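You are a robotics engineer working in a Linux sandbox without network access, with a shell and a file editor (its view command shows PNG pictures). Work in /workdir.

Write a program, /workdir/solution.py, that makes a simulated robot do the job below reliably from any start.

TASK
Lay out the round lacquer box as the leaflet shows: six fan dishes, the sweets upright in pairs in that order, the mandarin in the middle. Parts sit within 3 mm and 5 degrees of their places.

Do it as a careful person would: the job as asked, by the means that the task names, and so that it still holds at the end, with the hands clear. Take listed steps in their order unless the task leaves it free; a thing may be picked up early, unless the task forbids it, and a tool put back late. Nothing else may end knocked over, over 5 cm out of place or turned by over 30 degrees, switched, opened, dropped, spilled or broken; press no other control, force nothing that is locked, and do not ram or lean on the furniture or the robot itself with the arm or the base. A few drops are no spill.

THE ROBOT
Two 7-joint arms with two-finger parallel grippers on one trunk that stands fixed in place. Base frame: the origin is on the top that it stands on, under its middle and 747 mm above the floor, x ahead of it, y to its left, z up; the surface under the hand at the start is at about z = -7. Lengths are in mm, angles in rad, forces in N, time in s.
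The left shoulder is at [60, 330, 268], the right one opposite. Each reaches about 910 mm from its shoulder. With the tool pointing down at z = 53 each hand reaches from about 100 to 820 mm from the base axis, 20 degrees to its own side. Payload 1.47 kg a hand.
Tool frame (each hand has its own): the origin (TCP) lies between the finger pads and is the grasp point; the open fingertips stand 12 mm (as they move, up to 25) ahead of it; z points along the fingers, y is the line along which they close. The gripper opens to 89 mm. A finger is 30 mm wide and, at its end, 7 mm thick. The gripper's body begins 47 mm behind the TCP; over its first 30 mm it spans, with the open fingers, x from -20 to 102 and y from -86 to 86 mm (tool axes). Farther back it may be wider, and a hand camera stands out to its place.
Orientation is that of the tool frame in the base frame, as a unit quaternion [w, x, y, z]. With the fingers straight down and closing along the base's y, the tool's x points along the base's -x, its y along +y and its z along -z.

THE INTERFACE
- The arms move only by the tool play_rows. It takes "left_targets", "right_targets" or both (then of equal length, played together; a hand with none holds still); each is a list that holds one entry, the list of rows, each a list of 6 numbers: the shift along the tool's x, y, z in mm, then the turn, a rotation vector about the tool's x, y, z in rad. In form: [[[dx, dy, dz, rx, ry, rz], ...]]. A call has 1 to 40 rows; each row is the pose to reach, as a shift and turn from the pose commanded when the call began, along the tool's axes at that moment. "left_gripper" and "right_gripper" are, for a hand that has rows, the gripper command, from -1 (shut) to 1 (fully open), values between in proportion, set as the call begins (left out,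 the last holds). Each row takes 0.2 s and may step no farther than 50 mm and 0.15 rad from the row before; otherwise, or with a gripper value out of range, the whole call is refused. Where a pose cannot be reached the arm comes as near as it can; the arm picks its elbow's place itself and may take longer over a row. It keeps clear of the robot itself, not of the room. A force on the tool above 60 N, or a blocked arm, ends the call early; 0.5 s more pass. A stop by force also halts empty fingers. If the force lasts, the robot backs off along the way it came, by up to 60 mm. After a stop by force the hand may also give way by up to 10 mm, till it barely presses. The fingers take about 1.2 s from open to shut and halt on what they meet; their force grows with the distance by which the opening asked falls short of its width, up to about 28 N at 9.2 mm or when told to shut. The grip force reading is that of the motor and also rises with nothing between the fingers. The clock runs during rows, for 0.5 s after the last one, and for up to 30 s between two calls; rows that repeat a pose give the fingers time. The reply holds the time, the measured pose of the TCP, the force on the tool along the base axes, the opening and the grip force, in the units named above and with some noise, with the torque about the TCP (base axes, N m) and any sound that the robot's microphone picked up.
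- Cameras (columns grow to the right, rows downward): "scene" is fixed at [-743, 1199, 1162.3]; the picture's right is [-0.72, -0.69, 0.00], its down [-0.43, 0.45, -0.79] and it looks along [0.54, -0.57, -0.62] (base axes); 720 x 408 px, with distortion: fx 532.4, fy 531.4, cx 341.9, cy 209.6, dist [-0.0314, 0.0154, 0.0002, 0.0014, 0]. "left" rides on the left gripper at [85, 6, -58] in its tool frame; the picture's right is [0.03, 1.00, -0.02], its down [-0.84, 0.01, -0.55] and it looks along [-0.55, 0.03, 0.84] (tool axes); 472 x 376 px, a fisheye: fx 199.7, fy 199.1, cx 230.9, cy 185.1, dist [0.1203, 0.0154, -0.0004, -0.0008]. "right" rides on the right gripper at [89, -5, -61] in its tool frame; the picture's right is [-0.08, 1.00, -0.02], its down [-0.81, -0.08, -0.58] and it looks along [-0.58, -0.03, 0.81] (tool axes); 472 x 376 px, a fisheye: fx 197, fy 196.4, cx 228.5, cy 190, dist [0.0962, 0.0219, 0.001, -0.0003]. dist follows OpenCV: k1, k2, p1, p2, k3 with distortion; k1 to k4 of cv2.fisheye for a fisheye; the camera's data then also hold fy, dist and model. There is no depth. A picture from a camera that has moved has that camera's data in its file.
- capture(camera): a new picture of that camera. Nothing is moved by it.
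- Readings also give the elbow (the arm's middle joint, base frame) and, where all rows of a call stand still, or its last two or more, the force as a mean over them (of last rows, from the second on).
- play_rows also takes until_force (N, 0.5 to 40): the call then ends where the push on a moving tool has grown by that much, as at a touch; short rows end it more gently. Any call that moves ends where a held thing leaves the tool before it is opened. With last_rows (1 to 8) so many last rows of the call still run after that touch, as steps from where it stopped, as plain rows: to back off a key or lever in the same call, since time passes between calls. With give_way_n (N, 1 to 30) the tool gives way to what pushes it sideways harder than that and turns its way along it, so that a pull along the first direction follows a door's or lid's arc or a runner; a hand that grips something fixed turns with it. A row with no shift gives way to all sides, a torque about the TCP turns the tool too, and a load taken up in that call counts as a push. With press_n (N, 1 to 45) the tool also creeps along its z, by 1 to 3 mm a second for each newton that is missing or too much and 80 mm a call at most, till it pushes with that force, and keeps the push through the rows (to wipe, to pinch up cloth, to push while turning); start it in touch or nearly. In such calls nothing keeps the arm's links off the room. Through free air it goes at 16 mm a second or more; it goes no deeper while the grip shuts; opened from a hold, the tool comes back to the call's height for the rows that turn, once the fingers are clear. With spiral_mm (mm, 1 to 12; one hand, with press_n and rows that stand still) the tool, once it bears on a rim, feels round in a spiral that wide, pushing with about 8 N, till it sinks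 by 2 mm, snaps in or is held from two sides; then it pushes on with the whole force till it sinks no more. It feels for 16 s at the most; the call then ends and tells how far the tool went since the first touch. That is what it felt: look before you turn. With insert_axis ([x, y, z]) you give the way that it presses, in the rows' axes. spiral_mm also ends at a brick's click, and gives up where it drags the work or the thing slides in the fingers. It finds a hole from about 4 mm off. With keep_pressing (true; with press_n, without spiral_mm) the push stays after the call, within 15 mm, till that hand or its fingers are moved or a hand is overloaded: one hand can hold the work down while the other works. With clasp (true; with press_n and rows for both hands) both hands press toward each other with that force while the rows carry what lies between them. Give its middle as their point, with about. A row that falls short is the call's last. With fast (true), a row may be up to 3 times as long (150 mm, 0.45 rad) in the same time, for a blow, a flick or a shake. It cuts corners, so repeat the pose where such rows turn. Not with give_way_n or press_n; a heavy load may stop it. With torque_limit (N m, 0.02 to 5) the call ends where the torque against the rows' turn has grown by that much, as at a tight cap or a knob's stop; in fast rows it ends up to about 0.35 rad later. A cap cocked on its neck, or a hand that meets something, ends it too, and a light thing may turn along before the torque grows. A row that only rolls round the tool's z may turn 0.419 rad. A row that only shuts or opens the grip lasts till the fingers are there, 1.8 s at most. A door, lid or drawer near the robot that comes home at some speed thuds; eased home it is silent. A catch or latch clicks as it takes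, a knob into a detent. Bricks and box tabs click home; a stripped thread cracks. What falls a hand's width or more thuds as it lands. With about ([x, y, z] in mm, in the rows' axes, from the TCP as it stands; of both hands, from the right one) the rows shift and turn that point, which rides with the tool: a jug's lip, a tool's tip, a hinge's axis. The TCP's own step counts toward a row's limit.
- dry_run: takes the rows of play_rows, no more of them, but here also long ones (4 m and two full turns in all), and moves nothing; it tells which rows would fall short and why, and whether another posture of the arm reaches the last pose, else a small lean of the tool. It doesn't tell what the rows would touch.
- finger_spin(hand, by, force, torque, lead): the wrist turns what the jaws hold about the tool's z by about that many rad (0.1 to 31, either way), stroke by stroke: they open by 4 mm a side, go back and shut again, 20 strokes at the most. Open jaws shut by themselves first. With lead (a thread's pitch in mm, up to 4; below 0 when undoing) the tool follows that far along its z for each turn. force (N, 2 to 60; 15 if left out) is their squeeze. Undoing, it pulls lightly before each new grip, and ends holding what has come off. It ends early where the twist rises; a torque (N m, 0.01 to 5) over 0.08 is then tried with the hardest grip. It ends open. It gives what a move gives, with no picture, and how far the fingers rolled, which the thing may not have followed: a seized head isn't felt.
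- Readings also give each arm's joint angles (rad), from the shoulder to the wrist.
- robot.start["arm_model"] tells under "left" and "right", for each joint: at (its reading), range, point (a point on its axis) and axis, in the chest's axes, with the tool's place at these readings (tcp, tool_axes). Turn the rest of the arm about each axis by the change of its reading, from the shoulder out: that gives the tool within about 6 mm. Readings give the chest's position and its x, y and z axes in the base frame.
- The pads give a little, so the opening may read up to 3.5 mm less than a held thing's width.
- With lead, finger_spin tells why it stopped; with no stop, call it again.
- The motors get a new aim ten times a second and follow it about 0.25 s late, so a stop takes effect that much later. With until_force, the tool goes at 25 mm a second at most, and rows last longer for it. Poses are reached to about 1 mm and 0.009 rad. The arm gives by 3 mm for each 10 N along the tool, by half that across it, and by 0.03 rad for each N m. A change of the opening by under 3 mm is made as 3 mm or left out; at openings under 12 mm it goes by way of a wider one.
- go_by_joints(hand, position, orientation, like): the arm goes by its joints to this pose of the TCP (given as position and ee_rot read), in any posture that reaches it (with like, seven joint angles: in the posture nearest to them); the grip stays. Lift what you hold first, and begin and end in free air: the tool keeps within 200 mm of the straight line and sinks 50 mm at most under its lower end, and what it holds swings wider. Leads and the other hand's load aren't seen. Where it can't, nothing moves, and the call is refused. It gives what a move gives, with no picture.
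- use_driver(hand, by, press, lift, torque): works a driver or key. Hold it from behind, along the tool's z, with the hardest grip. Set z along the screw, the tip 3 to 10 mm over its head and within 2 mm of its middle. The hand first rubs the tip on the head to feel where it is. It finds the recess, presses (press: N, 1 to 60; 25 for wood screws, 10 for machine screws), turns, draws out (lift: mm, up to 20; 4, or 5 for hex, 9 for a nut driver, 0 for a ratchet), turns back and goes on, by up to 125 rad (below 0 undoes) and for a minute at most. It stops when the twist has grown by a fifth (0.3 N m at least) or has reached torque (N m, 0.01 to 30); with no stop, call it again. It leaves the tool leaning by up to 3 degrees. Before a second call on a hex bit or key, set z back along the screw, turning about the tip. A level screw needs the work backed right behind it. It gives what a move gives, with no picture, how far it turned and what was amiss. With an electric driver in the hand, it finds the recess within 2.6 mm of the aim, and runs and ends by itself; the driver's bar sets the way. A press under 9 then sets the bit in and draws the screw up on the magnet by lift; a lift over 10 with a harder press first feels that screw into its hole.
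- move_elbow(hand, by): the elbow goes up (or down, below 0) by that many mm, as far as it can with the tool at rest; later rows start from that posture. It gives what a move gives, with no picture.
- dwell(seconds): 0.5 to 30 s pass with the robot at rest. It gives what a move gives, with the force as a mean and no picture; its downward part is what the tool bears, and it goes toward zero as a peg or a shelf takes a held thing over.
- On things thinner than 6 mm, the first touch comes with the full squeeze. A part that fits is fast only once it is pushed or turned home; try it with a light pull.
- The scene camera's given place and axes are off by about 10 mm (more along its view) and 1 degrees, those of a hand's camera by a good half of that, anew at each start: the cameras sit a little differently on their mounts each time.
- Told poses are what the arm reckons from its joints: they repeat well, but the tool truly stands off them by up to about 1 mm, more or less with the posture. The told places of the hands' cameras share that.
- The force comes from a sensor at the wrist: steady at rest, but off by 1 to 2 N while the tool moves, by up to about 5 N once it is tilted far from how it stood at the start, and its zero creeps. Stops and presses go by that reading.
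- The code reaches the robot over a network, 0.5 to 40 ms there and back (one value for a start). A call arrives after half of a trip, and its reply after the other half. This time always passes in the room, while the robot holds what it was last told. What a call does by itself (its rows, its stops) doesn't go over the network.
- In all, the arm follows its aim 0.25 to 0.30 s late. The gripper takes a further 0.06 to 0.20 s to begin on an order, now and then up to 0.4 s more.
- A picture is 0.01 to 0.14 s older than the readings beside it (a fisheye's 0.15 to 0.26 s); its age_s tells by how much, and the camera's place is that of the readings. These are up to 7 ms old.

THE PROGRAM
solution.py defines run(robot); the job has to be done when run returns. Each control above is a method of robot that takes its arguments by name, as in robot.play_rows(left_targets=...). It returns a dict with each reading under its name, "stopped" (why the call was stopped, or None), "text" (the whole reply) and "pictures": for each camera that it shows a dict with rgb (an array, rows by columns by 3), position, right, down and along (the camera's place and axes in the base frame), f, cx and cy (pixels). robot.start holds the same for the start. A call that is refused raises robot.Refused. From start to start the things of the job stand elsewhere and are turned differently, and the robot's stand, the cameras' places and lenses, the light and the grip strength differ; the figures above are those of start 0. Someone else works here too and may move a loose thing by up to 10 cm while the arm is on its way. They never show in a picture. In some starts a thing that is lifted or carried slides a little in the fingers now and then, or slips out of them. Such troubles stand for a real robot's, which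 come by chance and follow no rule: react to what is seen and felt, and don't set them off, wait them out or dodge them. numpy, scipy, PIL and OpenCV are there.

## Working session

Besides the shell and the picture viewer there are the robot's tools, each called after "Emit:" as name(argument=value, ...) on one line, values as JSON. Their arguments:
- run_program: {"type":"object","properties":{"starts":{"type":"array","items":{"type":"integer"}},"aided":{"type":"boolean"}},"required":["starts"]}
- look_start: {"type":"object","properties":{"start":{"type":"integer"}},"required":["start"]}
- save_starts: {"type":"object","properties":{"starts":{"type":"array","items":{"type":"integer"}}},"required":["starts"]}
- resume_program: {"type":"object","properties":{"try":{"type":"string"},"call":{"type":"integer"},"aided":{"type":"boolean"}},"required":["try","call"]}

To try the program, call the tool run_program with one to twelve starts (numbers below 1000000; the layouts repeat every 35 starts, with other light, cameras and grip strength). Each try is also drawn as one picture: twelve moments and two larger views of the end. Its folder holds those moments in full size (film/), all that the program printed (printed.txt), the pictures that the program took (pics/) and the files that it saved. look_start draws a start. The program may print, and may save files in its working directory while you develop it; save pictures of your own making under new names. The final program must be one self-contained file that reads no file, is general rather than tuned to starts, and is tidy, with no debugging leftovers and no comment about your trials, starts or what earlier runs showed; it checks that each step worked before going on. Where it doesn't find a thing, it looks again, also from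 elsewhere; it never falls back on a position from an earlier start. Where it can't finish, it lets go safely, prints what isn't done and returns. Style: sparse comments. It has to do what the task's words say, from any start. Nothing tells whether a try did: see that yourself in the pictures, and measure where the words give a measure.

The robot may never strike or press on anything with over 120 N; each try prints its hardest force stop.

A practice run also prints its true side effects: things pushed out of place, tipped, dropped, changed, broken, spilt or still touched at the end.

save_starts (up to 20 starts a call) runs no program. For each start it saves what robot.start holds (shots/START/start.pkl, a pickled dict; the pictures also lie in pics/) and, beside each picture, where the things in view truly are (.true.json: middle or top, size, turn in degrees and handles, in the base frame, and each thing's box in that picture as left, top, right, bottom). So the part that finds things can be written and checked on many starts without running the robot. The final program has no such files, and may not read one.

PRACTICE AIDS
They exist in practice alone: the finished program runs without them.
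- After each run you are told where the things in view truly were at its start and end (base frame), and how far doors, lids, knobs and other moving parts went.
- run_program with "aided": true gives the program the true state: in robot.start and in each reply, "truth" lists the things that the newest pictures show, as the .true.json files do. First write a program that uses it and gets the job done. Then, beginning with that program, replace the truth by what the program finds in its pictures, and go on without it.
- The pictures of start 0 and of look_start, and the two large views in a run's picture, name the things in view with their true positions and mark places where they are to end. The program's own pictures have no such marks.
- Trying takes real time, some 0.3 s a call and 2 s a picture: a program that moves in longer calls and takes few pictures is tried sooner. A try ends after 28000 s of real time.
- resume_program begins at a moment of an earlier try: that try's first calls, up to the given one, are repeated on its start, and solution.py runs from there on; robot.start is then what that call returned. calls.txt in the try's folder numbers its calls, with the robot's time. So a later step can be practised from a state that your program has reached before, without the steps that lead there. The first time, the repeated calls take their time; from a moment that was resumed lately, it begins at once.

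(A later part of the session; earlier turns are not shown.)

Emit:
run_program(starts=[135,170,169,156,140,141,143,146,148,151,153,158], aided=true)

```text
start 135: the program ran to its end; ended at 2170 s after 1425 calls; force stops 0; side effects: none; picture: runs/044_start135/film.png
truly, at the start (base frame, mm): round lacquer box middle [240.0, -434.0, -1.0], turned -94.0 degrees; fan dish middle [193.0, -220.0, 1.0], turned 162.0 degrees; fan dish middle [123.0, -70.0, 1.0], turned 39.0 degrees; fan dish middle [341.0, -240.0, 1.0], turned -95.0 degrees; fan dish middle [402.0, -73.0, 1.0], turned -72.0 degrees; fan dish middle [441.0, -179.0, 1.0], turned -89.0 degrees; fan dish middle [602.0, -102.0, 1.0], turned 53.0 degrees; sesame ball middle [247.0, -636.0, 7.0], turned 82.0 degrees; sesame ball middle [190.0, -687.0, 7.0], turned -46.0 degrees; green tea ball middle [335.0, -755.0, 7.0], turned -132.0 degrees; green tea ball middle [359.0, -633.0, 7.0], turned 130.0 degrees; cocoa cookie middle [264.0, -696.0, 2.0], turned 158.0 degrees; cocoa cookie middle [211.0, -775.0, 2.0], turned 44.0 degrees; rose coconut ball middle [308.0, -690.0, 7.0], turned 134.0 degrees; rose coconut ball middle [305.0, -624.0, 7.0], turned -180.0 degrees; almond cookie middle [377.0, -675.0, 2.0], turned -136.0 degrees
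truly, at the end (base frame, mm): round lacquer box middle [240.0, -438.0, -1.0], turned -94.0 degrees; fan dish middle [174.0, -469.0, 8.0], turned 116.0 degrees; fan dish middle [245.0, -366.0, 8.0], turned -4.0 degrees; fan dish middle [305.0, -407.0, 8.0], turned -62.0 degrees; fan dish middle [234.0, -510.0, 8.0], turned 177.0 degrees; fan dish middle [300.0, -478.0, 8.0], turned -124.0 degrees; fan dish middle [181.0, -397.0, 8.0], turned 56.0 degrees; sesame ball middle [217.0, -512.0, 14.0], turned 128.0 degrees; sesame ball middle [251.0, -514.0, 14.0], turned 139.0 degrees; green tea ball middle [313.0, -466.0, 14.0], turned 68.0 degrees; green tea ball middle [293.0, -494.0, 14.0], turned 59.0 degrees; cocoa cookie middle [316.0, -421.0, 9.0], turned 99.0 degrees; cocoa cookie middle [299.0, -390.0, 9.0], turned -20.0 degrees; rose coconut ball middle [261.0, -364.0, 14.0], turned -155.0 degrees; rose coconut ball middle [228.0, -361.0, 14.0], turned 108.0 degrees; almond cookie middle [168.0, -410.0, 9.0], turned 46.0 degrees
the dish does not go into its place
stopped in row 4 (right hand): the held thing left the tool; the commanded pose is now the measured one
d 1.5/1.0 0.5/0.6 1.1/0.8 0.4/0.4 1.2/1.2 1.3/1.1 s 0.5/0.7 0.3/1.6 g 0.4/1.1 0.6/0.1 c 0.8/0.6 1.3/2.0 r 0.5/1.9 0.9/0.2 a 1.0 0.2/0.9 t 0.4 1.0 m 0.5
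calls 1426 pics 216 real 1982 s, robot 1828 s

start 170: the program ran to its end; ended at 2001 s after 1337 calls; force stops 0; side effects: none; picture: runs/044_start170/film.png
truly, at the start (base frame, mm): round lacquer box middle [240.0, -434.0, -1.0], turned -94.0 degrees; fan dish middle [193.0, -220.0, 1.0], turned 162.0 degrees; fan dish middle [123.0, -70.0, 1.0], turned 39.0 degrees; fan dish middle [341.0, -240.0, 1.0], turned -95.0 degrees; fan dish middle [402.0, -73.0, 1.0], turned -72.0 degrees; fan dish middle [441.0, -179.0, 1.0], turned -89.0 degrees; fan dish middle [602.0, -102.0, 1.0], turned 53.0 degrees; sesame ball middle [247.0, -636.0, 7.0], turned 82.0 degrees; sesame ball middle [190.0, -687.0, 7.0], turned -46.0 degrees; green tea ball middle [335.0, -755.0, 7.0], turned -132.0 degrees; green tea ball middle [359.0, -633.0, 7.0], turned 130.0 degrees; cocoa cookie middle [264.0, -696.0, 2.0], turned 158.0 degrees; cocoa cookie middle [211.0, -775.0, 2.0], turned 44.0 degrees; rose coconut ball middle [308.0, -690.0, 7.0], turned 134.0 degrees; rose coconut ball middle [305.0, -624.0, 7.0], turned -180.0 degrees; almond cookie middle [377.0, -675.0, 2.0], turned -136.0 degrees
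truly, at the end (base frame, mm): round lacquer box middle [227.0, -436.0, -1.0], turned -93.0 degrees; fan dish middle [229.0, -363.0, 8.0], turned -3.0 degrees; fan dish middle [165.0, -397.0, 8.0], turned 58.0 degrees; fan dish middle [291.0, -401.0, 8.0], turned -63.0 degrees; fan dish middle [223.0, -509.0, 8.0], turned 177.0 degrees; fan dish middle [289.0, -474.0, 8.0], turned -123.0 degrees; fan dish middle [163.0, -470.0, 8.0], turned 118.0 degrees; sesame ball middle [242.0, -512.0, 14.0], turned -8.0 degrees; sesame ball middle [207.0, -511.0, 14.0], turned -90.0 degrees; green tea ball middle [283.0, -490.0, 14.0], turned -157.0 degrees; green tea ball middle [302.0, -460.0, 14.0], turned -45.0 degrees; cocoa cookie middle [286.0, -384.0, 9.0], turned 95.0 degrees; cocoa cookie middle [302.0, -415.0, 9.0], turned 61.0 degrees; rose coconut ball middle [211.0, -359.0, 14.0], turned 73.0 degrees; rose coconut ball middle [246.0, -361.0, 14.0], turned -123.0 degrees; almond cookie middle [154.0, -410.0, 9.0], turned 56.0 degrees
the dish is not where it was
d 1.9/0.3 0.7/1.9 0.7/2.1 0.6/1.8 0.3/1.2 0.6/1.3 s 0.9/1.6 1.0/1.8 g 0.2/2.8 0.6/3.1 c 0.8/2.3 0.6/1.9 r 0.5/2.6 1.2/2.4 a 0.7 0.8/1.0 t 0.6 0.6 m 1.4
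calls 1338 pics 203 real 1855 s, robot 1687 s

start 169: the program ran to its end; ended at 1788 s after 1129 calls; force stops 0; side effects: none; picture: runs/044_start169/film.png
truly, at the start (base frame, mm): round lacquer box middle [304.0, -468.0, 3.0], turned -108.0 degrees; fan dish middle [163.0, -339.0, 4.0], turned -83.0 degrees; fan dish middle [194.0, -158.0, 4.0], turned 0.0 degrees; fan dish middle [318.0, -283.0, 4.0], turned -80.0 degrees; fan dish middle [310.0, -47.0, 4.0], turned -16.0 degrees; fan dish middle [412.0, -262.0, 4.0], turned -97.0 degrees; fan dish middle [436.0, -85.0, 4.0], turned 143.0 degrees; sesame ball middle [221.0, -729.0, 11.0], turned -87.0 degrees; sesame ball middle [379.0, -708.0, 11.0], turned -55.0 degrees; green tea ball middle [260.0, -781.0, 11.0], turned 172.0 degrees; green tea ball middle [240.0, -657.0, 11.0], turned -143.0 degrees; cocoa cookie middle [306.0, -779.0, 6.0], turned -104.0 degrees; cocoa cookie middle [153.0, -710.0, 6.0], turned -155.0 degrees; rose coconut ball middle [166.0, -789.0, 11.0], turned -3.0 degrees; rose coconut ball middle [290.0, -627.0, 11.0], turned -171.0 degrees; almond cookie middle [348.0, -753.0, 6.0], turned 136.0 degrees
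truly, at the end (base frame, mm): round lacquer box middle [306.0, -469.0, 3.0], turned -108.0 degrees; fan dish middle [231.0, -487.0, 12.0], turned 102.0 degrees; fan dish middle [330.0, -396.0, 12.0], turned -18.0 degrees; fan dish middle [380.0, -452.0, 12.0], turned -77.0 degrees; fan dish middle [254.0, -412.0, 12.0], turned 42.0 degrees; fan dish middle [358.0, -525.0, 12.0], turned -137.0 degrees; fan dish middle [282.0, -542.0, 12.0], turned 162.0 degrees; sesame ball middle [299.0, -551.0, 18.0], turned -84.0 degrees; sesame ball middle [264.0, -539.0, 18.0], turned 5.0 degrees; green tea ball middle [347.0, -541.0, 18.0], turned 177.0 degrees; green tea ball middle [374.0, -516.0, 18.0], turned -148.0 degrees; cocoa cookie middle [380.0, -434.0, 14.0], turned -102.0 degrees; cocoa cookie middle [388.0, -469.0, 14.0], turned -162.0 degrees; rose coconut ball middle [348.0, -399.0, 18.0], turned 145.0 degrees; rose coconut ball middle [314.0, -388.0, 18.0], turned 169.0 degrees; almond cookie middle [265.0, -396.0, 14.0], turned 119.0 degrees
the dish is not squarely in the fingers
the dish does not go into its place
the arm fell short
the dish does not go into its place
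d 1.0/0.3 0.7/1.3 0.2/1.6 0.9/0.3 0.5/0.6 1.7/2.0 s 0.3/1.0 0.5/0.4 g 1.0/1.0 0.2/0.5 c 0.8/1.6 0.1/0.9 r 0.3/1.0 0.8/1.5 a 0.4/1.2 1.3 t 0.5 0.3 m 0.5
calls 1130 pics 155 real 1482 s, robot 1364 s

start 156: the program ran to its end; ended at 2073 s after 1323 calls; force stops 0; side effects: none; picture: runs/044_start156/film.png
truly, at the start (base frame, mm): round lacquer box middle [345.0, 5.0, 5.0], turned -104.0 degrees; fan dish middle [145.0, 109.0, 7.0], turned -35.0 degrees; fan dish middle [193.0, 446.0, 7.0], turned -71.0 degrees; fan dish middle [284.0, 200.0, 7.0], turned -118.0 degrees; fan dish middle [371.0, 357.0, 7.0], turned -66.0 degrees; fan dish middle [413.0, 195.0, 7.0], turned -77.0 degrees; fan dish middle [520.0, 457.0, 7.0], turned 76.0 degrees; sesame ball middle [457.0, -238.0, 13.0], turned 102.0 degrees; sesame ball middle [271.0, -171.0, 13.0], turned 5.0 degrees; green tea ball middle [395.0, -283.0, 13.0], turned 39.0 degrees; green tea ball middle [333.0, -253.0, 13.0], turned -164.0 degrees; cocoa cookie middle [333.0, -171.0, 8.0], turned 43.0 degrees; cocoa cookie middle [440.0, -198.0, 8.0], turned 26.0 degrees; rose coconut ball middle [402.0, -228.0, 13.0], turned -17.0 degrees; rose coconut ball middle [393.0, -170.0, 13.0], turned -157.0 degrees; almond cookie middle [333.0, -299.0, 8.0], turned 132.0 degrees
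truly, at the end (base frame, mm): round lacquer box middle [346.0, 5.0, 5.0], turned -104.0 degrees; fan dish middle [365.0, 77.0, 14.0], turned -14.0 degrees; fan dish middle [274.0, -16.0, 14.0], turned 106.0 degrees; fan dish middle [418.0, 25.0, 14.0], turned -74.0 degrees; fan dish middle [400.0, -46.0, 14.0], turned -133.0 degrees; fan dish middle [330.0, -68.0, 14.0], turned 166.0 degrees; fan dish middle [293.0, 56.0, 14.0], turned 46.0 degrees; sesame ball middle [312.0, -67.0, 20.0], turned -124.0 degrees; sesame ball middle [345.0, -74.0, 20.0], turned -68.0 degrees; green tea ball middle [414.0, -36.0, 20.0], turned 87.0 degrees; green tea ball middle [390.0, -62.0, 20.0], turned -123.0 degrees; cocoa cookie middle [416.0, 43.0, 16.0], turned 42.0 degrees; cocoa cookie middle [426.0, 9.0, 16.0], turned 58.0 degrees; rose coconut ball middle [348.0, 86.0, 20.0], turned -73.0 degrees; rose coconut ball middle [383.0, 76.0, 20.0], turned 116.0 degrees; almond cookie middle [302.0, 72.0, 16.0], turned -156.0 degrees
the fingers met something beside the dish
the dish does not go into its place
the dish does not go into its place
the dish does not go into its place
the dish does not go into its place
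the dish does not go into its place
d 1.4/2.2 0.7/0.9 0.3/0.7 0.5/1.0 0.7/0.8 0.8/0.7 s 1.3/2.4 1.0/1.1 g 0.2/0.4 0.5/0.6 c 0.4/0.2 0.7/0.8 r 0.8/0.7 0.9/1.2 a 1.1/0.4 0.6 t 0.7 1.5 m 0.9
calls 1324 pics 190 real 1822 s, robot 1685 s

start 140: the program ran to its end; ended at 1684 s after 1090 calls; force stops 0; side effects: none; picture: runs/044_start140/film.png
truly, at the start (base frame, mm): round lacquer box middle [345.0, 169.0, 4.0], turned -86.0 degrees; fan dish middle [201.0, 371.0, 5.0], turned 47.0 degrees; fan dish middle [167.0, 509.0, 5.0], turned -104.0 degrees; fan dish middle [321.0, 399.0, 5.0], turned -73.0 degrees; fan dish middle [307.0, 550.0, 5.0], turned -100.0 degrees; fan dish middle [436.0, 426.0, 5.0], turned -96.0 degrees; fan dish middle [550.0, 570.0, 5.0], turned -18.0 degrees; sesame ball middle [300.0, -17.0, 12.0], turned -140.0 degrees; green tea ball middle [146.0, -31.0, 12.0], turned 80.0 degrees; green tea ball middle [192.0, -21.0, 12.0], turned -65.0 degrees; cocoa cookie middle [132.0, -140.0, 7.0], turned -103.0 degrees; cocoa cookie middle [251.0, -41.0, 7.0], turned 94.0 degrees; rose coconut ball middle [293.0, -165.0, 12.0], turned 4.0 degrees; rose coconut ball middle [325.0, -93.0, 12.0], turned -21.0 degrees; almond cookie middle [244.0, -151.0, 7.0], turned -132.0 degrees; almond cookie middle [220.0, -108.0, 7.0], turned -129.0 degrees
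truly, at the end (base frame, mm): round lacquer box middle [344.0, 168.0, 4.0], turned -85.0 degrees; fan dish middle [275.0, 121.0, 14.0], turned 125.0 degrees; fan dish middle [268.0, 203.0, 14.0], turned 65.0 degrees; fan dish middle [414.0, 216.0, 14.0], turned -55.0 degrees; fan dish middle [421.0, 132.0, 14.0], turned -115.0 degrees; fan dish middle [351.0, 83.0, 14.0], turned -175.0 degrees; fan dish middle [337.0, 252.0, 14.0], turned 5.0 degrees; sesame ball middle [333.0, 78.0, 21.0], turned -125.0 degrees; sesame ball middle [370.0, 82.0, 21.0], turned -147.0 degrees; green tea ball middle [433.0, 148.0, 21.0], turned 46.0 degrees; green tea ball middle [415.0, 114.0, 21.0], turned -27.0 degrees; cocoa cookie middle [405.0, 235.0, 15.0], turned -48.0 degrees; cocoa cookie middle [428.0, 203.0, 15.0], turned 135.0 degrees; rose coconut ball middle [356.0, 257.0, 21.0], turned 49.0 degrees; rose coconut ball middle [316.0, 254.0, 21.0], turned -78.0 degrees; almond cookie middle [273.0, 223.0, 15.0], turned 162.0 degrees
the dish does not go into its place
the arm fell short
the taro swirl puff is not where it was
d 0.9/1.0 0.2/0.6 0.4/1.0 0.3/0.4 1.0/0.8 1.2/1.4 s 1.0/1.6 1.2/2.1 g 1.4/1.9 0.5/1.2 c 1.2/1.0 0.3/0.5 r 0.6/1.1 1.1/0.3 a 1.1/1.0 1.1 t 1.1 1.1 m 1.5
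calls 1091 pics 163 real 1469 s, robot 1341 s

start 141: the program ran to its end; ended at 1758 s after 1089 calls; force stops 0; side effects: none; picture: runs/044_start141/film.png
truly, at the start (base frame, mm): round lacquer box middle [287.0, -109.0, 7.0], turned -91.0 degrees; fan dish middle [140.0, 151.0, 8.0], turned 140.0 degrees; fan dish middle [202.0, 342.0, 8.0], turned -119.0 degrees; fan dish middle [321.0, 169.0, 8.0], turned -80.0 degrees; fan dish middle [327.0, 291.0, 8.0], turned -179.0 degrees; fan dish middle [427.0, 169.0, 8.0], turned -81.0 degrees; fan dish middle [575.0, 186.0, 8.0], turned 92.0 degrees; sesame ball middle [250.0, -357.0, 15.0], turned 77.0 degrees; sesame ball middle [366.0, -380.0, 15.0], turned 112.0 degrees; green tea ball middle [148.0, -422.0, 15.0], turned -80.0 degrees; green tea ball middle [298.0, -328.0, 15.0], turned 157.0 degrees; cocoa cookie middle [365.0, -321.0, 10.0], turned -64.0 degrees; cocoa cookie middle [231.0, -310.0, 10.0], turned -56.0 degrees; rose coconut ball middle [316.0, -369.0, 15.0], turned -43.0 degrees; rose coconut ball middle [171.0, -363.0, 15.0], turned 175.0 degrees; almond cookie middle [182.0, -305.0, 10.0], turned -169.0 degrees
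truly, at the end (base frame, mm): round lacquer box middle [287.0, -109.0, 7.0], turned -91.0 degrees; fan dish middle [285.0, -193.0, 17.0], turned 179.0 degrees; fan dish middle [288.0, -25.0, 17.0], turned -1.0 degrees; fan dish middle [362.0, -70.0, 17.0], turned -62.0 degrees; fan dish middle [213.0, -150.0, 17.0], turned 119.0 degrees; fan dish middle [360.0, -152.0, 17.0], turned -121.0 degrees; fan dish middle [215.0, -66.0, 17.0], turned 59.0 degrees; sesame ball middle [265.0, -196.0, 24.0], turned 155.0 degrees; sesame ball middle [304.0, -198.0, 24.0], turned 145.0 degrees; green tea ball middle [373.0, -138.0, 24.0], turned -15.0 degrees; green tea ball middle [352.0, -172.0, 24.0], turned 151.0 degrees; cocoa cookie middle [374.0, -85.0, 18.0], turned -25.0 degrees; cocoa cookie middle [355.0, -51.0, 18.0], turned -104.0 degrees; rose coconut ball middle [268.0, -20.0, 24.0], turned -55.0 degrees; almond cookie middle [224.0, -46.0, 18.0], turned -91.0 degrees; almond cookie middle [203.0, -80.0, 18.0], turned 109.0 degrees
stopped in row 6 (left hand): the held thing left the tool; the commanded pose is now the measured one
the arm fell short
the dish is not squarely in the fingers
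stopped in row 6 (left hand): the held thing left the tool; the commanded pose is now the measured one
d 0.9/0.6 1.5/0.8 0.9/2.3 1.0/0.6 1.5/0.5 0.7/0.3 s 0.5/1.0 1.0/1.9 g 0.3/0.3 0.7/1.0 c 0.3/1.0 0.6/2.8 r 0.2/2.0 1.2/0.3 a 1.0/2.3 1.3 t 0.4 0.4 m 1.1
calls 1090 pics 151 real 1449 s, robot 1313 s

start 143: the program ran to its end; ended at 2040 s after 1337 calls; force stops 0; side effects: none; picture: runs/044_start143/film.png
truly, at the start (base frame, mm): round lacquer box middle [293.0, -293.0, 8.0], turned -96.0 degrees; fan dish middle [219.0, -77.0, 10.0], turned 107.0 degrees; fan dish middle [185.0, 82.0, 10.0], turned 154.0 degrees; fan dish middle [65.0, -151.0, 10.0], turned 116.0 degrees; fan dish middle [314.0, 95.0, 10.0], turned -86.0 degrees; fan dish middle [347.0, -44.0, 10.0], turned -104.0 degrees; fan dish middle [499.0, 119.0, 10.0], turned -92.0 degrees; sesame ball middle [322.0, -540.0, 16.0], turned -81.0 degrees; sesame ball middle [274.0, -633.0, 16.0], turned 7.0 degrees; green tea ball middle [416.0, -478.0, 16.0], turned -2.0 degrees; green tea ball middle [385.0, -550.0, 16.0], turned 6.0 degrees; cocoa cookie middle [254.0, -548.0, 11.0], turned -70.0 degrees; cocoa cookie middle [388.0, -623.0, 11.0], turned 103.0 degrees; rose coconut ball middle [204.0, -563.0, 16.0], turned -144.0 degrees; rose coconut ball middle [287.0, -472.0, 16.0], turned 151.0 degrees; almond cookie middle [206.0, -608.0, 11.0], turned -37.0 degrees
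truly, at the end (base frame, mm): round lacquer box middle [299.0, -288.0, 8.0], turned -97.0 degrees; fan dish middle [310.0, -208.0, 18.0], turned -7.0 degrees; fan dish middle [364.0, -336.0, 18.0], turned -126.0 degrees; fan dish middle [226.0, -318.0, 18.0], turned 113.0 degrees; fan dish middle [236.0, -239.0, 18.0], turned 53.0 degrees; fan dish middle [373.0, -256.0, 18.0], turned -66.0 degrees; fan dish middle [290.0, -368.0, 18.0], turned 173.0 degrees; sesame ball middle [308.0, -375.0, 25.0], turned -136.0 degrees; sesame ball middle [270.0, -370.0, 25.0], turned -87.0 degrees; green tea ball middle [378.0, -324.0, 25.0], turned -77.0 degrees; green tea ball middle [355.0, -354.0, 25.0], turned -26.0 degrees; cocoa cookie middle [369.0, -237.0, 20.0], turned 154.0 degrees; cocoa cookie middle [384.0, -273.0, 20.0], turned 93.0 degrees; rose coconut ball middle [290.0, -203.0, 25.0], turned -78.0 degrees; rose coconut ball middle [328.0, -206.0, 25.0], turned 27.0 degrees; almond cookie middle [220.0, -253.0, 20.0], turned 43.0 degrees
no grasp is in reach
d 0.7/0.8 0.6/0.9 0.6/0.6 0.8/1.2 0.9/1.4 1.1/1.8 s 0.4/0.9 0.8/0.9 g 0.6/0.5 1.3/0.8 c 0.4/0.3 0.7/0.1 r 1.3/0.9 1.1/1.1 a 0.8 0.8/0.3 t 0.9 0.2 m 0.6
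calls 1338 pics 202 real 1814 s, robot 1660 s

start 146: the program ran to its end; ended at 1367 s after 890 calls; force stops 0; side effects: none; picture: runs/044_start146/film.png
truly, at the start (base frame, mm): round lacquer box middle [308.0, -42.0, 6.0], turned -87.0 degrees; fan dish middle [136.0, 105.0, 7.0], turned 104.0 degrees; fan dish middle [232.0, 269.0, 7.0], turned 46.0 degrees; fan dish middle [286.0, 162.0, 7.0], turned -22.0 degrees; fan dish middle [370.0, 315.0, 7.0], turned -84.0 degrees; fan dish middle [424.0, 170.0, 7.0], turned 172.0 degrees; fan dish middle [593.0, 309.0, 7.0], turned 134.0 degrees; sesame ball middle [293.0, -355.0, 13.0], turned -130.0 degrees; sesame ball middle [254.0, -367.0, 13.0], turned -161.0 degrees; green tea ball middle [221.0, -240.0, 13.0], turned -95.0 degrees; green tea ball middle [352.0, -278.0, 13.0], turned -148.0 degrees; cocoa cookie middle [354.0, -339.0, 8.0], turned -25.0 degrees; cocoa cookie middle [417.0, -333.0, 8.0], turned 20.0 degrees; rose coconut ball middle [416.0, -253.0, 13.0], turned -81.0 degrees; rose coconut ball middle [297.0, -231.0, 13.0], turned -154.0 degrees; almond cookie middle [245.0, -327.0, 8.0], turned -118.0 degrees
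truly, at the end (base frame, mm): round lacquer box middle [308.0, -42.0, 6.0], turned -87.0 degrees; fan dish middle [245.0, -82.0, 15.0], turned 123.0 degrees; fan dish middle [374.0, -77.0, 15.0], turned -118.0 degrees; fan dish middle [305.0, 32.0, 15.0], turned 3.0 degrees; fan dish middle [371.0, -2.0, 15.0], turned -58.0 degrees; fan dish middle [311.0, -117.0, 15.0], turned -177.0 degrees; fan dish middle [242.0, -7.0, 15.0], turned 63.0 degrees; sesame ball middle [293.0, -121.0, 21.0], turned -103.0 degrees; sesame ball middle [329.0, -119.0, 21.0], turned -90.0 degrees; green tea ball middle [386.0, -63.0, 21.0], turned -131.0 degrees; green tea ball middle [369.0, -93.0, 21.0], turned -113.0 degrees; cocoa cookie middle [384.0, -15.0, 16.0], turned 33.0 degrees; cocoa cookie middle [364.0, 15.0, 16.0], turned -39.0 degrees; rose coconut ball middle [286.0, 35.0, 21.0], turned -89.0 degrees; rose coconut ball middle [321.0, 37.0, 21.0], turned -158.0 degrees; almond cookie middle [231.0, -21.0, 16.0], turned -132.0 degrees
the fingers met something beside the dish
d 0.3/1.0 0.2/1.3 0.1/0.8 0.4/1.1 0.6/1.2 0.7/0.8 s 0.6/1.1 0.4/1.2 g 1.0/0.9 0.3/1.5 c 1.0/0.7 1.1/0.9 r 1.2/1.0 0.9/0.3 a 1.1 0.4/1.9 t 0.7 0.7 m 0.5
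calls 891 pics 128 real 1213 s, robot 1083 s

start 148: the program ran to its end; ended at 1621 s after 1092 calls; force stops 0; side effects: none; picture: runs/044_start148/film.png
truly, at the start (base frame, mm): round lacquer box middle [345.0, -173.0, 0.0], turned -104.0 degrees; fan dish middle [141.0, 1.0, 2.0], turned -41.0 degrees; fan dish middle [203.0, 257.0, 2.0], turned 31.0 degrees; fan dish middle [299.0, 24.0, 2.0], turned -162.0 degrees; fan dish middle [330.0, 183.0, 2.0], turned -65.0 degrees; fan dish middle [416.0, 89.0, 2.0], turned -16.0 degrees; fan dish middle [536.0, 142.0, 2.0], turned 172.0 degrees; sesame ball middle [396.0, -346.0, 8.0], turned -159.0 degrees; sesame ball middle [316.0, -377.0, 8.0], turned 149.0 degrees; green tea ball middle [254.0, -440.0, 8.0], turned -112.0 degrees; green tea ball middle [307.0, -503.0, 8.0], turned 34.0 degrees; cocoa cookie middle [318.0, -442.0, 3.0], turned 76.0 degrees; cocoa cookie middle [440.0, -397.0, 3.0], turned -112.0 degrees; rose coconut ball middle [391.0, -418.0, 8.0], turned -56.0 degrees; rose coconut ball middle [414.0, -459.0, 8.0], turned -131.0 degrees; almond cookie middle [360.0, -491.0, 3.0], turned -131.0 degrees
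truly, at the end (base frame, mm): round lacquer box middle [345.0, -174.0, 0.0], turned -104.0 degrees; fan dish middle [364.0, -96.0, 10.0], turned -14.0 degrees; fan dish middle [326.0, -251.0, 10.0], turned 167.0 degrees; fan dish middle [404.0, -229.0, 10.0], turned -133.0 degrees; fan dish middle [422.0, -151.0, 10.0], turned -73.0 degrees; fan dish middle [288.0, -118.0, 10.0], turned 47.0 degrees; fan dish middle [269.0, -195.0, 10.0], turned 106.0 degrees; sesame ball middle [344.0, -259.0, 16.0], turned -139.0 degrees; sesame ball middle [307.0, -250.0, 16.0], turned 152.0 degrees; green tea ball middle [394.0, -244.0, 16.0], turned -138.0 degrees; green tea ball middle [420.0, -218.0, 16.0], turned -12.0 degrees; cocoa cookie middle [431.0, -168.0, 11.0], turned 124.0 degrees; cocoa cookie middle [421.0, -132.0, 11.0], turned -23.0 degrees; rose coconut ball middle [347.0, -87.0, 16.0], turned -26.0 degrees; rose coconut ball middle [384.0, -96.0, 16.0], turned -83.0 degrees; almond cookie middle [273.0, -129.0, 11.0], turned -171.0 degrees
the dish is not where it was
d 0.6/0.9 1.3/1.5 0.6/0.9 0.7/0.4 0.5/0.7 0.7/1.6 s 0.4/1.5 0.2/1.4 g 1.2/3.1 0.9/1.1 c 0.4/1.5 0.8/0.6 r 0.9/1.1 0.5/0.9 a 0.2 1.0/2.0 t 0.3 0.3 m 0.5
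calls 1093 pics 163 real 1439 s, robot 1289 s

start 151: the program ran to its end; ended at 1712 s after 1170 calls; force stops 0; side effects: none; picture: runs/044_start151/film.png
truly, at the start (base frame, mm): round lacquer box middle [296.0, -356.0, 1.0], turned -99.0 degrees; fan dish middle [210.0, -89.0, 3.0], turned -19.0 degrees; fan dish middle [88.0, 100.0, 3.0], turned 178.0 degrees; fan dish middle [330.0, -157.0, 3.0], turned -104.0 degrees; fan dish middle [334.0, -3.0, 3.0], turned -94.0 degrees; fan dish middle [422.0, -140.0, 3.0], turned -108.0 degrees; fan dish middle [468.0, -26.0, 3.0], turned -86.0 degrees; sesame ball middle [327.0, -568.0, 9.0], turned -163.0 degrees; sesame ball middle [387.0, -570.0, 9.0], turned 127.0 degrees; green tea ball middle [192.0, -615.0, 9.0], turned 90.0 degrees; green tea ball middle [394.0, -621.0, 9.0], turned 97.0 degrees; cocoa cookie middle [309.0, -678.0, 4.0], turned -108.0 degrees; cocoa cookie middle [368.0, -682.0, 4.0], turned -167.0 degrees; rose coconut ball middle [231.0, -547.0, 9.0], turned 18.0 degrees; rose coconut ball middle [240.0, -612.0, 9.0], turned 113.0 degrees; almond cookie middle [329.0, -620.0, 4.0], turned -51.0 degrees
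truly, at the end (base frame, mm): round lacquer box middle [297.0, -351.0, 1.0], turned -97.0 degrees; fan dish middle [308.0, -270.0, 11.0], turned -7.0 degrees; fan dish middle [231.0, -302.0, 11.0], turned 53.0 degrees; fan dish middle [363.0, -402.0, 11.0], turned -127.0 degrees; fan dish middle [288.0, -433.0, 11.0], turned 173.0 degrees; fan dish middle [374.0, -319.0, 11.0], turned -67.0 degrees; fan dish middle [221.0, -383.0, 11.0], turned 113.0 degrees; sesame ball middle [268.0, -434.0, 18.0], turned 125.0 degrees; sesame ball middle [306.0, -440.0, 18.0], turned 49.0 degrees; green tea ball middle [378.0, -388.0, 18.0], turned 87.0 degrees; green tea ball middle [355.0, -419.0, 18.0], turned 47.0 degrees; cocoa cookie middle [385.0, -336.0, 12.0], turned -90.0 degrees; cocoa cookie middle [369.0, -300.0, 12.0], turned 132.0 degrees; rose coconut ball middle [328.0, -269.0, 18.0], turned -30.0 degrees; rose coconut ball middle [288.0, -263.0, 18.0], turned 54.0 degrees; almond cookie middle [240.0, -284.0, 12.0], turned 148.0 degrees
d 0.1/1.1 1.1/1.1 0.9/0.8 0.9/1.5 1.0/0.9 0.4/0.5 s 0.8/1.7 0.8/0.5 g 1.3/0.8 0.8/0.9 c 0.6/0.5 0.7/1.4 r 1.2/1.8 0.4/0.7 a 0.6/1.3 0.3 t 0.9 1.0 m 1.4
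calls 1171 pics 178 real 1531 s, robot 1406 s

start 153: the program ran to its end; ended at 1773 s after 1256 calls; force stops 0; side effects: none; picture: runs/044_start153/film.png
truly, at the start (base frame, mm): round lacquer box middle [276.0, -326.0, 8.0], turned 92.0 degrees; fan dish middle [163.0, -90.0, 10.0], turned -122.0 degrees; fan dish middle [203.0, 93.0, 10.0], turned -85.0 degrees; fan dish middle [329.0, -60.0, 10.0], turned -91.0 degrees; fan dish middle [582.0, -2.0, 10.0], turned -57.0 degrees; fan dish middle [426.0, -119.0, 10.0], turned -97.0 degrees; fan dish middle [331.0, 53.0, 10.0], turned 159.0 degrees; sesame ball middle [243.0, -673.0, 16.0], turned 68.0 degrees; sesame ball middle [265.0, -551.0, 16.0], turned -105.0 degrees; green tea ball middle [197.0, -517.0, 16.0], turned 11.0 degrees; green tea ball middle [161.0, -661.0, 16.0], turned 154.0 degrees; cocoa cookie middle [289.0, -670.0, 11.0], turned 127.0 degrees; cocoa cookie middle [346.0, -657.0, 11.0], turned -72.0 degrees; rose coconut ball middle [311.0, -533.0, 16.0], turned -25.0 degrees; rose coconut ball middle [293.0, -623.0, 16.0], turned 68.0 degrees; almond cookie middle [179.0, -604.0, 11.0], turned -11.0 degrees
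truly, at the end (base frame, mm): round lacquer box middle [270.0, -315.0, 8.0], turned 91.0 degrees; fan dish middle [338.0, -353.0, 17.0], turned -119.0 degrees; fan dish middle [271.0, -238.0, 17.0], turned 1.0 degrees; fan dish middle [338.0, -276.0, 17.0], turned -60.0 degrees; fan dish middle [203.0, -354.0, 17.0], turned 120.0 degrees; fan dish middle [270.0, -393.0, 17.0], turned 180.0 degrees; fan dish middle [203.0, -276.0, 17.0], turned 60.0 degrees; sesame ball middle [289.0, -396.0, 24.0], turned 58.0 degrees; sesame ball middle [252.0, -396.0, 24.0], turned -162.0 degrees; green tea ball middle [349.0, -340.0, 24.0], turned -30.0 degrees; green tea ball middle [331.0, -371.0, 24.0], turned 129.0 degrees; cocoa cookie middle [350.0, -290.0, 19.0], turned -14.0 degrees; cocoa cookie middle [332.0, -259.0, 19.0], turned 163.0 degrees; rose coconut ball middle [289.0, -234.0, 24.0], turned -135.0 degrees; rose coconut ball middle [252.0, -235.0, 24.0], turned -113.0 degrees; almond cookie middle [192.0, -290.0, 19.0], turned 88.0 degrees
d 0.9/1.5 0.5/0.4 0.5/1.8 0.5/2.4 0.5/1.7 0.5/1.1 s 0.7/0.9 0.8/1.2 g 0.9/1.0 0.5/2.3 c 0.7/1.0 0.6/2.8 r 0.4/1.8 0.5/2.4 a 1.1 0.3/3.0 t 1.4 0.4 m 0.6
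calls 1257 pics 189 real 1622 s, robot 1492 s

start 158: the program ran to its end; ended at 1545 s after 1032 calls; force stops 0; side effects: none; picture: runs/044_start158/film.png
truly, at the start (base frame, mm): round lacquer box middle [231.0, -6.0, 5.0], turned -7.0 degrees; fan dish middle [142.0, 218.0, 6.0], turned 172.0 degrees; fan dish middle [244.0, 421.0, 6.0], turned 75.0 degrees; fan dish middle [375.0, 210.0, 6.0], turned -95.0 degrees; fan dish middle [389.0, 334.0, 6.0], turned 164.0 degrees; fan dish middle [453.0, 257.0, 6.0], turned -105.0 degrees; fan dish middle [527.0, 374.0, 6.0], turned 1.0 degrees; sesame ball middle [403.0, -164.0, 12.0], turned 96.0 degrees; sesame ball middle [308.0, -254.0, 12.0], turned 145.0 degrees; green tea ball middle [217.0, -268.0, 12.0], turned 85.0 degrees; green tea ball middle [227.0, -194.0, 12.0], turned -70.0 degrees; cocoa cookie middle [428.0, -299.0, 8.0], turned 102.0 degrees; cocoa cookie middle [375.0, -238.0, 8.0], turned 17.0 degrees; rose coconut ball middle [341.0, -210.0, 12.0], turned 43.0 degrees; rose coconut ball middle [284.0, -195.0, 12.0], turned 148.0 degrees; almond cookie middle [354.0, -320.0, 8.0], turned -60.0 degrees
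truly, at the end (base frame, mm): round lacquer box middle [231.0, -6.0, 5.0], turned -7.0 degrees; fan dish middle [186.0, -66.0, 14.0], turned 143.0 degrees; fan dish middle [202.0, 63.0, 14.0], turned 23.0 degrees; fan dish middle [305.0, -15.0, 14.0], turned -97.0 degrees; fan dish middle [158.0, 3.0, 14.0], turned 84.0 degrees; fan dish middle [260.0, -75.0, 14.0], turned -157.0 degrees; fan dish middle [275.0, 53.0, 14.0], turned -37.0 degrees; sesame ball middle [278.0, -70.0, 20.0], turned 117.0 degrees; sesame ball middle [245.0, -85.0, 20.0], turned 178.0 degrees; green tea ball middle [311.0, 2.0, 20.0], turned -170.0 degrees; green tea ball middle [305.0, -32.0, 20.0], turned -5.0 degrees; cocoa cookie middle [263.0, 65.0, 15.0], turned 56.0 degrees; cocoa cookie middle [292.0, 45.0, 15.0], turned 33.0 degrees; rose coconut ball middle [185.0, 58.0, 20.0], turned -12.0 degrees; rose coconut ball middle [217.0, 72.0, 20.0], turned 92.0 degrees; almond cookie middle [153.0, -14.0, 15.0], turned -62.0 degrees
d 0.7/0.6 0.4/0.3 0.7/0.8 0.9/0.6 0.6/0.7 0.5/0.7 s 0.8/0.3 0.9/0.7 g 1.0/1.7 0.4/0.6 c 0.3/0.4 1.5/2.1 r 0.4/0.7 0.6/1.2 a 0.6 0.2/1.5 t 1.2 1.1 m 0.9
calls 1033 pics 157 real 1377 s, robot 1259 s
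```

```bash
cd /workdir && cat tmp/k5.py; cat nt sb; python tmp/k5.py 044 | tail -30
```

```text
exec(open('/workdir/dev/off.py').read())
# final truth of all parts in the box frame (radial, tangential) and the program's estimate
np.set_printoptions(precision=1); A=[]; V=os.environ.get('V')
for name in runs(*sys.argv[1:]):
    f=f'/workdir/runs/{name}/data.pkl'; D=pickle.load(open(f if os.path.exists(f) else f'/workdir/data/{name}.pkl','rb')); L=pickle.load(open(f'/workdir/runs/{name}/log.pkl','rb'))
    e=[e for e in D['box'] if len(e['v'])==1][-1]; T=next(r['truth'] for n,k,r in L[D['views'][e['v'][0]]['i']::-1] if r.get('truth') and n=='capture')
    b=[t for t in T if 'lacquer' in t['name']][0]; E=obj(e['now']); B=Box(np.r_[b['centre'][:2],0],E.yaw+wrapped(np.radians(b['yaw']+90)-np.pi/2-E.yaw,SIXTH),b['size'][0]/240)
    sc=[float(x) for x in re.findall(r'mount.* s([\d.]+)',open(f'/workdir/runs/{name}/notes.txt').read())][2::3]
    o=f'{name} ds%{(np.array(sc)/B.scale-1)*100}'; last={t['id']:t for t in D['track'] if len(t['v'])==1 and t['ok']}; rows=[]
    for t in last.values():
        x=obj(t['now']); Ex=obj(t['box'])
        if x.kind in SWEETS and x.place:
            c=[np.r_[u['centre'][:2],0] for u in T if u['name']==x.kind and span(np.array(u['centre'])-B.place(x.place).at)<10]
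            if c:
                g=B.place(x.place); tr=turned(c[0]-g.at,-g.yaw)[:2]; h=Ex.place(x.place); es=turned(x.at-h.at,-h.yaw)[:2]; rows.append((*tr,*es,g.yaw,x.place[0]))
    if len(rows)<6: print(o); continue
    r=np.array(rows); d=r[:,2:4]-r[:,:2]; y=r[:,4]
    M=np.r_[np.c_[np.cos(y),np.sin(y),0*y,1+0*y],np.c_[-np.sin(y),np.cos(y),1+0*y,0*y]]; p=np.linalg.lstsq(M,d.T.ravel(),rcond=None)[0]
    print(o,'max true %.1f'%span(r[:,:2]).max(),'common(x,y,tang,rad)',p,'resid %.2f'%(d.T.ravel()-M@p).std()); A+=rows
A=np.array(A); print('true mean',A[:,:2].mean(0),'sd',A[:,:2].std(0),'est-true sd',(A[:,2:4]-A[:,:2]).std(0))
for c in range(5): a=A[A[:,5]==c]; print(SWEETS[c][:5],'true',a[:,:2].mean(0),'est',a[:,2:4].mean(0),end='; ')
#!/bin/bash
# nt RUN FROM TO : notes between two calls, shortened
awk -F/ -v a=${2:-0} -v b=${3:-99999} '$1+0>=a && $1+0<=b && $1+0>0' runs/$1/notes.txt | sed -E 's/stopped in row ([0-9]+) \((left|right) hand\):?/stop\1/; s/ +/ /g; s/\[ /[/g; s/ \]/]/g' | cut -c1-${W:-170}
#!/bin/bash
# sb RUN from to
W=${W:-125} ./nt $1 ${2:-0} ${3:-99999} | grep -E "${G:-SABOTAGE|CONFIRM|ROLL|PUSH|PRINT|PLAN}" | grep -v "sab " | sed -E 's/(PLAN|PUSH|ROLL) ([a-z]+) (left|right) ([0-9.]+) (\[[^]]*\]) (None|\([^)]*\)) (\[[^]]*\]).*/\1 \2 \4 \5 \6 \7/; s/Trying again: //; s/array//; s/([0-9]{2,})\.[0-9]*/\1/g'
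044_start135 ds%[-0.7 -0.2] max true 2.1 common(x,y,tang,rad) [-0.1 -0.3 -0.5  0.6] resid 0.42
044_start140 ds%[-0.1  0.1] max true 2.0 common(x,y,tang,rad) [-0.5 -0.2  0.1  0.3] resid 0.84
044_start141 ds%[0.4 0.1] max true 2.7 common(x,y,tang,rad) [-0.   0.1  1.2  0.7] resid 0.52
044_start143 ds%[-0.1 -0.1] max true 1.2 common(x,y,tang,rad) [-0.3 -0.1 -0.1  0.2] resid 0.66
044_start146 ds%[0.4 0.1] max true 1.8 common(x,y,tang,rad) [-0.  -0.1  1.1  0.3] resid 0.39
044_start148 ds%[0.3 0.3] max true 3.0 common(x,y,tang,rad) [-0.5 -0.8 -0.   0.3] resid 0.32
044_start151 ds%[-0.2 -0.1] max true 1.9 common(x,y,tang,rad) [-0.4  0.1 -0.1  0.8] resid 0.68
044_start153 ds%[0.5 0.3] max true 2.8 common(x,y,tang,rad) [-0.4 -0.1  1.7  0.5] resid 0.41
044_start156 ds%[-0.4  0. ] max true 2.4 common(x,y,tang,rad) [-0.1  0.5  0.  -0. ] resid 0.53
044_start158 ds%[-0.3 -0.1] max true 2.1 common(x,y,tang,rad) [-0.6 -0.2 -0.3  0.3] resid 0.77
044_start169 ds%[0.6 0.6] max true 1.7 common(x,y,tang,rad) [-0.  -0.2 -0.3  0.1] resid 0.39
044_start170 ds%[0.2 0.2] max true 3.1 common(x,y,tang,rad) [-0.3 -0.5 -2.1  0.2] resid 0.45
true mean [-0.3  0. ] sd [0.7 1.2] est-true sd [0.7 1.1]
sesam true [-0.4  0.1] est [0.  0.1]; green true [-0.1  0.3] est [0.2 0.1]; cocoa true [-0.3 -0.1] est [-0.5  0. ]; rose  true [-0.4  0. ] est [0.1 0. ]; almon true [-0.7 -0.4] est [-0.1  0.2]; 
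```

```bash
cd /workdir && grep -n "PRINT\|mount" runs/044_start156/notes.txt | cut -c1-170; grep "mount" runs/044_start{170,153,148,141,135}/notes.txt | cut -c1-170
```

```text
1:40/p14 mount left [-2.9 -2.8 -3.3] [ 0.2 -0.3 -0.2] E[-0.1 -0.2  2.9] 0.6deg s0.9298 0.94 table -5.00
2:40/p14 mount left [-3.  -3.4 -3. ] [ 0.1 -0.3 -0.2] E[-0.1 -0.3  2.2] 0.7deg s0.9312 0.94 table -5.00
5:49/p14 mount left [-3.1 -4.4 -2.5] [-0.1 -0.3 -0.2] E[-0.1 -0.3  1. ] 0.7deg s0.9340 0.94 table -3.04
7:70/p21 mount right [ 2.1  0.5 -0.6] [-0.1  0.4 -0.5] E[ 0.1 -0.5  1.4] 0.6deg s0.9362 0.92 table -5.00
8:70/p21 mount right [ 2.  -0.1 -0.3] [-0.2  0.4 -0.5] E[ 0.1 -0.5  0.8] 0.7deg s0.9373 0.92 table -5.00
11:78/p21 mount right [ 2.  -0.4 -0.2] [-0.2  0.4 -0.5] E[ 0.1 -0.5  0.4] 0.7deg s0.9379 0.92 table -3.59
32:139/p36 PRINT Trying again: the fingers met something beside the dish
84:274/p54 PRINT Trying again: the dish does not go into its place
113:369/p66 PRINT Trying again: the dish does not go into its place
130:440/p75 PRINT Trying again: the dish does not go into its place
147:508/p84 PRINT Trying again: the dish does not go into its place
164:574/p93 PRINT Trying again: the dish does not go into its place
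runs/044_start170/notes.txt:39/p14 mount right [6.8 4.9 2.2] [-0.3  0.3  0.1] E[-0.1  0.2  2.2] 0.5deg s0.9151 0.96 table -5.00
runs/044_start170/notes.txt:39/p14 mount right [6.9 4.5 2.5] [-0.3  0.3  0. ] E[-0.1  0.2  1.7] 0.6deg s0.9157 0.97 table -5.00
runs/044_start170/notes.txt:50/p14 mount right [7.  3.8 2.7] [-0.4  0.3  0. ] E[-0.1  0.3  0.8] 0.5deg s0.9182 0.96 table -9.22
runs/044_start170/notes.txt:79/p21 mount left [ -0.5   2.4 -15. ] [0.4 0.6 0.2] E[-0.4 -1.6  0.3] 0.1deg s0.9186 0.95 table -5.00
runs/044_start170/notes.txt:79/p21 mount left [ -0.4   2.1 -14.8] [0.4 0.6 0.2] E[-0.4 -1.7 -0. ] 0.1deg s0.9183 0.93 table -5.00
runs/044_start170/notes.txt:87/p21 mount left [ -0.4   2.8 -15.7] [0.4 0.6 0.2] E[-0.5 -1.6  1.2] 0.1deg s0.9183 0.94 table -8.84
runs/044_start153/notes.txt:39/p14 mount right [ 0.5 10.5 -7.9] [-0.4  0.5 -0.5] E[-0.3 -0.3  1.3] 0.5deg s0.9770 0.94 table -5.00
runs/044_start153/notes.txt:39/p14 mount right [ 0.5  9.8 -7.4] [-0.5  0.5 -0.5] E[-0.3 -0.3  0.6] 0.5deg s0.9779 0.94 table -5.00
runs/044_start153/notes.txt:50/p14 mount right [ 0.6  9.3 -7.1] [-0.6  0.5 -0.5] E[-0.3 -0.3 -0.1] 0.5deg s0.9794 0.94 table -1.11
runs/044_start153/notes.txt:78/p21 mount left [-0.7 -1.5 -2. ] [ 0.2  0.1 -0.2] E[ 0.4 -0.3  0.7] 0.4deg s0.9779 0.95 table -5.00
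runs/044_start153/notes.txt:78/p21 mount left [-0.8 -1.7 -1.8] [ 0.1  0.1 -0.2] E[ 0.4 -0.3  0.4] 0.4deg s0.9781 0.95 table -5.00
runs/044_start153/notes.txt:87/p21 mount left [-0.8 -1.9 -1.6] [ 0.1  0.1 -0.2] E[ 0.4 -0.3  0.2] 0.4deg s0.9783 0.95 table -0.82
runs/044_start148/notes.txt:39/p14 mount right [ 2.1 -1.4 -0.6] [0.7 0.8 0.1] E[ 0.3 -0.5  0.8] 0.4deg s1.0086 0.93 table -5.00
runs/044_start148/notes.txt:39/p14 mount right [ 2.1 -2.2 -0.4] [0.6 0.8 0.2] E[ 0.3 -0.6 -0.1] 0.3deg s1.0109 0.92 table -5.00
runs/044_start148/notes.txt:47/p14 mount right [ 2.1 -2.4 -0.3] [0.6 0.8 0.2] E[ 0.3 -0.6 -0.3] 0.3deg s1.0113 0.92 table -9.28
runs/044_start148/notes.txt:70/p21 mount left [-0.8 -2.6 -4. ] [0.3 0.7 0.1] E[ 1.1 -0.8 -0.1] 0.1deg s1.0141 0.88 table -5.00
runs/044_start148/notes.txt:70/p21 mount left [-0.9 -3.3 -3.6] [0.2 0.7 0.1] E[ 1.1 -0.8 -0.8] 0.2deg s1.0146 0.88 table -5.00
runs/044_start148/notes.txt:78/p21 mount left [-0.8 -2.2 -4. ] [0.4 0.7 0.1] E[ 1.  -0.8  0.5] 0.1deg s1.0116 0.88 table -8.51
runs/044_start141/notes.txt:39/p14 mount right [-0.3 -3.2 -3.1] [-0.6 -0.1 -0.2] E[-0.5  0.1  0.3] -0.1deg s1.0684 0.89 table -5.00
runs/044_start141/notes.txt:39/p14 mount right [-0.3 -3.4 -2.9] [-0.7 -0.1 -0.2] E[-0.5  0.1  0. ] -0.1deg s1.0684 0.89 table -5.00
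runs/044_start141/notes.txt:47/p14 mount right [-0.3 -2.9 -3.2] [-0.6 -0.1 -0.2] E[-0.5  0.1  0.8] -0.1deg s1.0664 0.89 table -3.24
runs/044_start141/notes.txt:69/p21 mount left [-2.3  5.2  0.6] [-0.5  0.7 -0.3] E[-0.2 -1.   1.2] -0.1deg s1.0635 0.91 table -5.00
runs/044_start141/notes.txt:69/p21 mount left [-2.2  3.8  1.1] [-0.7  0.7 -0.3] E[-0.2 -1.  -0.3] -0.1deg s1.0676 0.91 table -5.00
runs/044_start141/notes.txt:77/p21 mount left [-2.3  5.   0.5] [-0.6  0.8 -0.3] E[-0.2 -1.   1.3] -0.1deg s1.0635 0.91 table -2.73
runs/044_start135/notes.txt:39/p14 mount right [-2.8  2.5 -5.4] [ 0.4  0.  -0.3] E[0.6 1.  5.7] 0.8deg s0.9013 0.97 table -5.00
runs/044_start135/notes.txt:39/p14 mount right [-2.7  2.4 -5. ] [ 0.4 -0.  -0.3] E[0.6 1.1 5.4] 0.7deg s0.9003 0.97 table -5.00
runs/044_start135/notes.txt:50/p14 mount right [-2.2 -1.  -3.3] [-0.  -0.1 -0.3] E[0.5 1.1 1. ] 0.7deg s0.9106 0.95 table -8.99
runs/044_start135/notes.txt:77/p21 mount left [ 4.   4.1 -5.9] [ 0.4 -0.2 -0.5] E[ 0.4  0.5 -1.4] 0.2deg s0.9153 0.96 table -5.00
runs/044_start135/notes.txt:77/p21 mount left [ 4.1  3.9 -5.9] [ 0.4 -0.2 -0.5] E[ 0.4  0.4 -1.5] 0.2deg s0.9154 0.94 table -5.00
runs/044_start135/notes.txt:87/p21 mount left [ 4.1  5.3 -7.6] [ 0.5 -0.3 -0.4] E[0.3 0.6 0.6] 0.2deg s0.9152 0.94 table -9.42
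```

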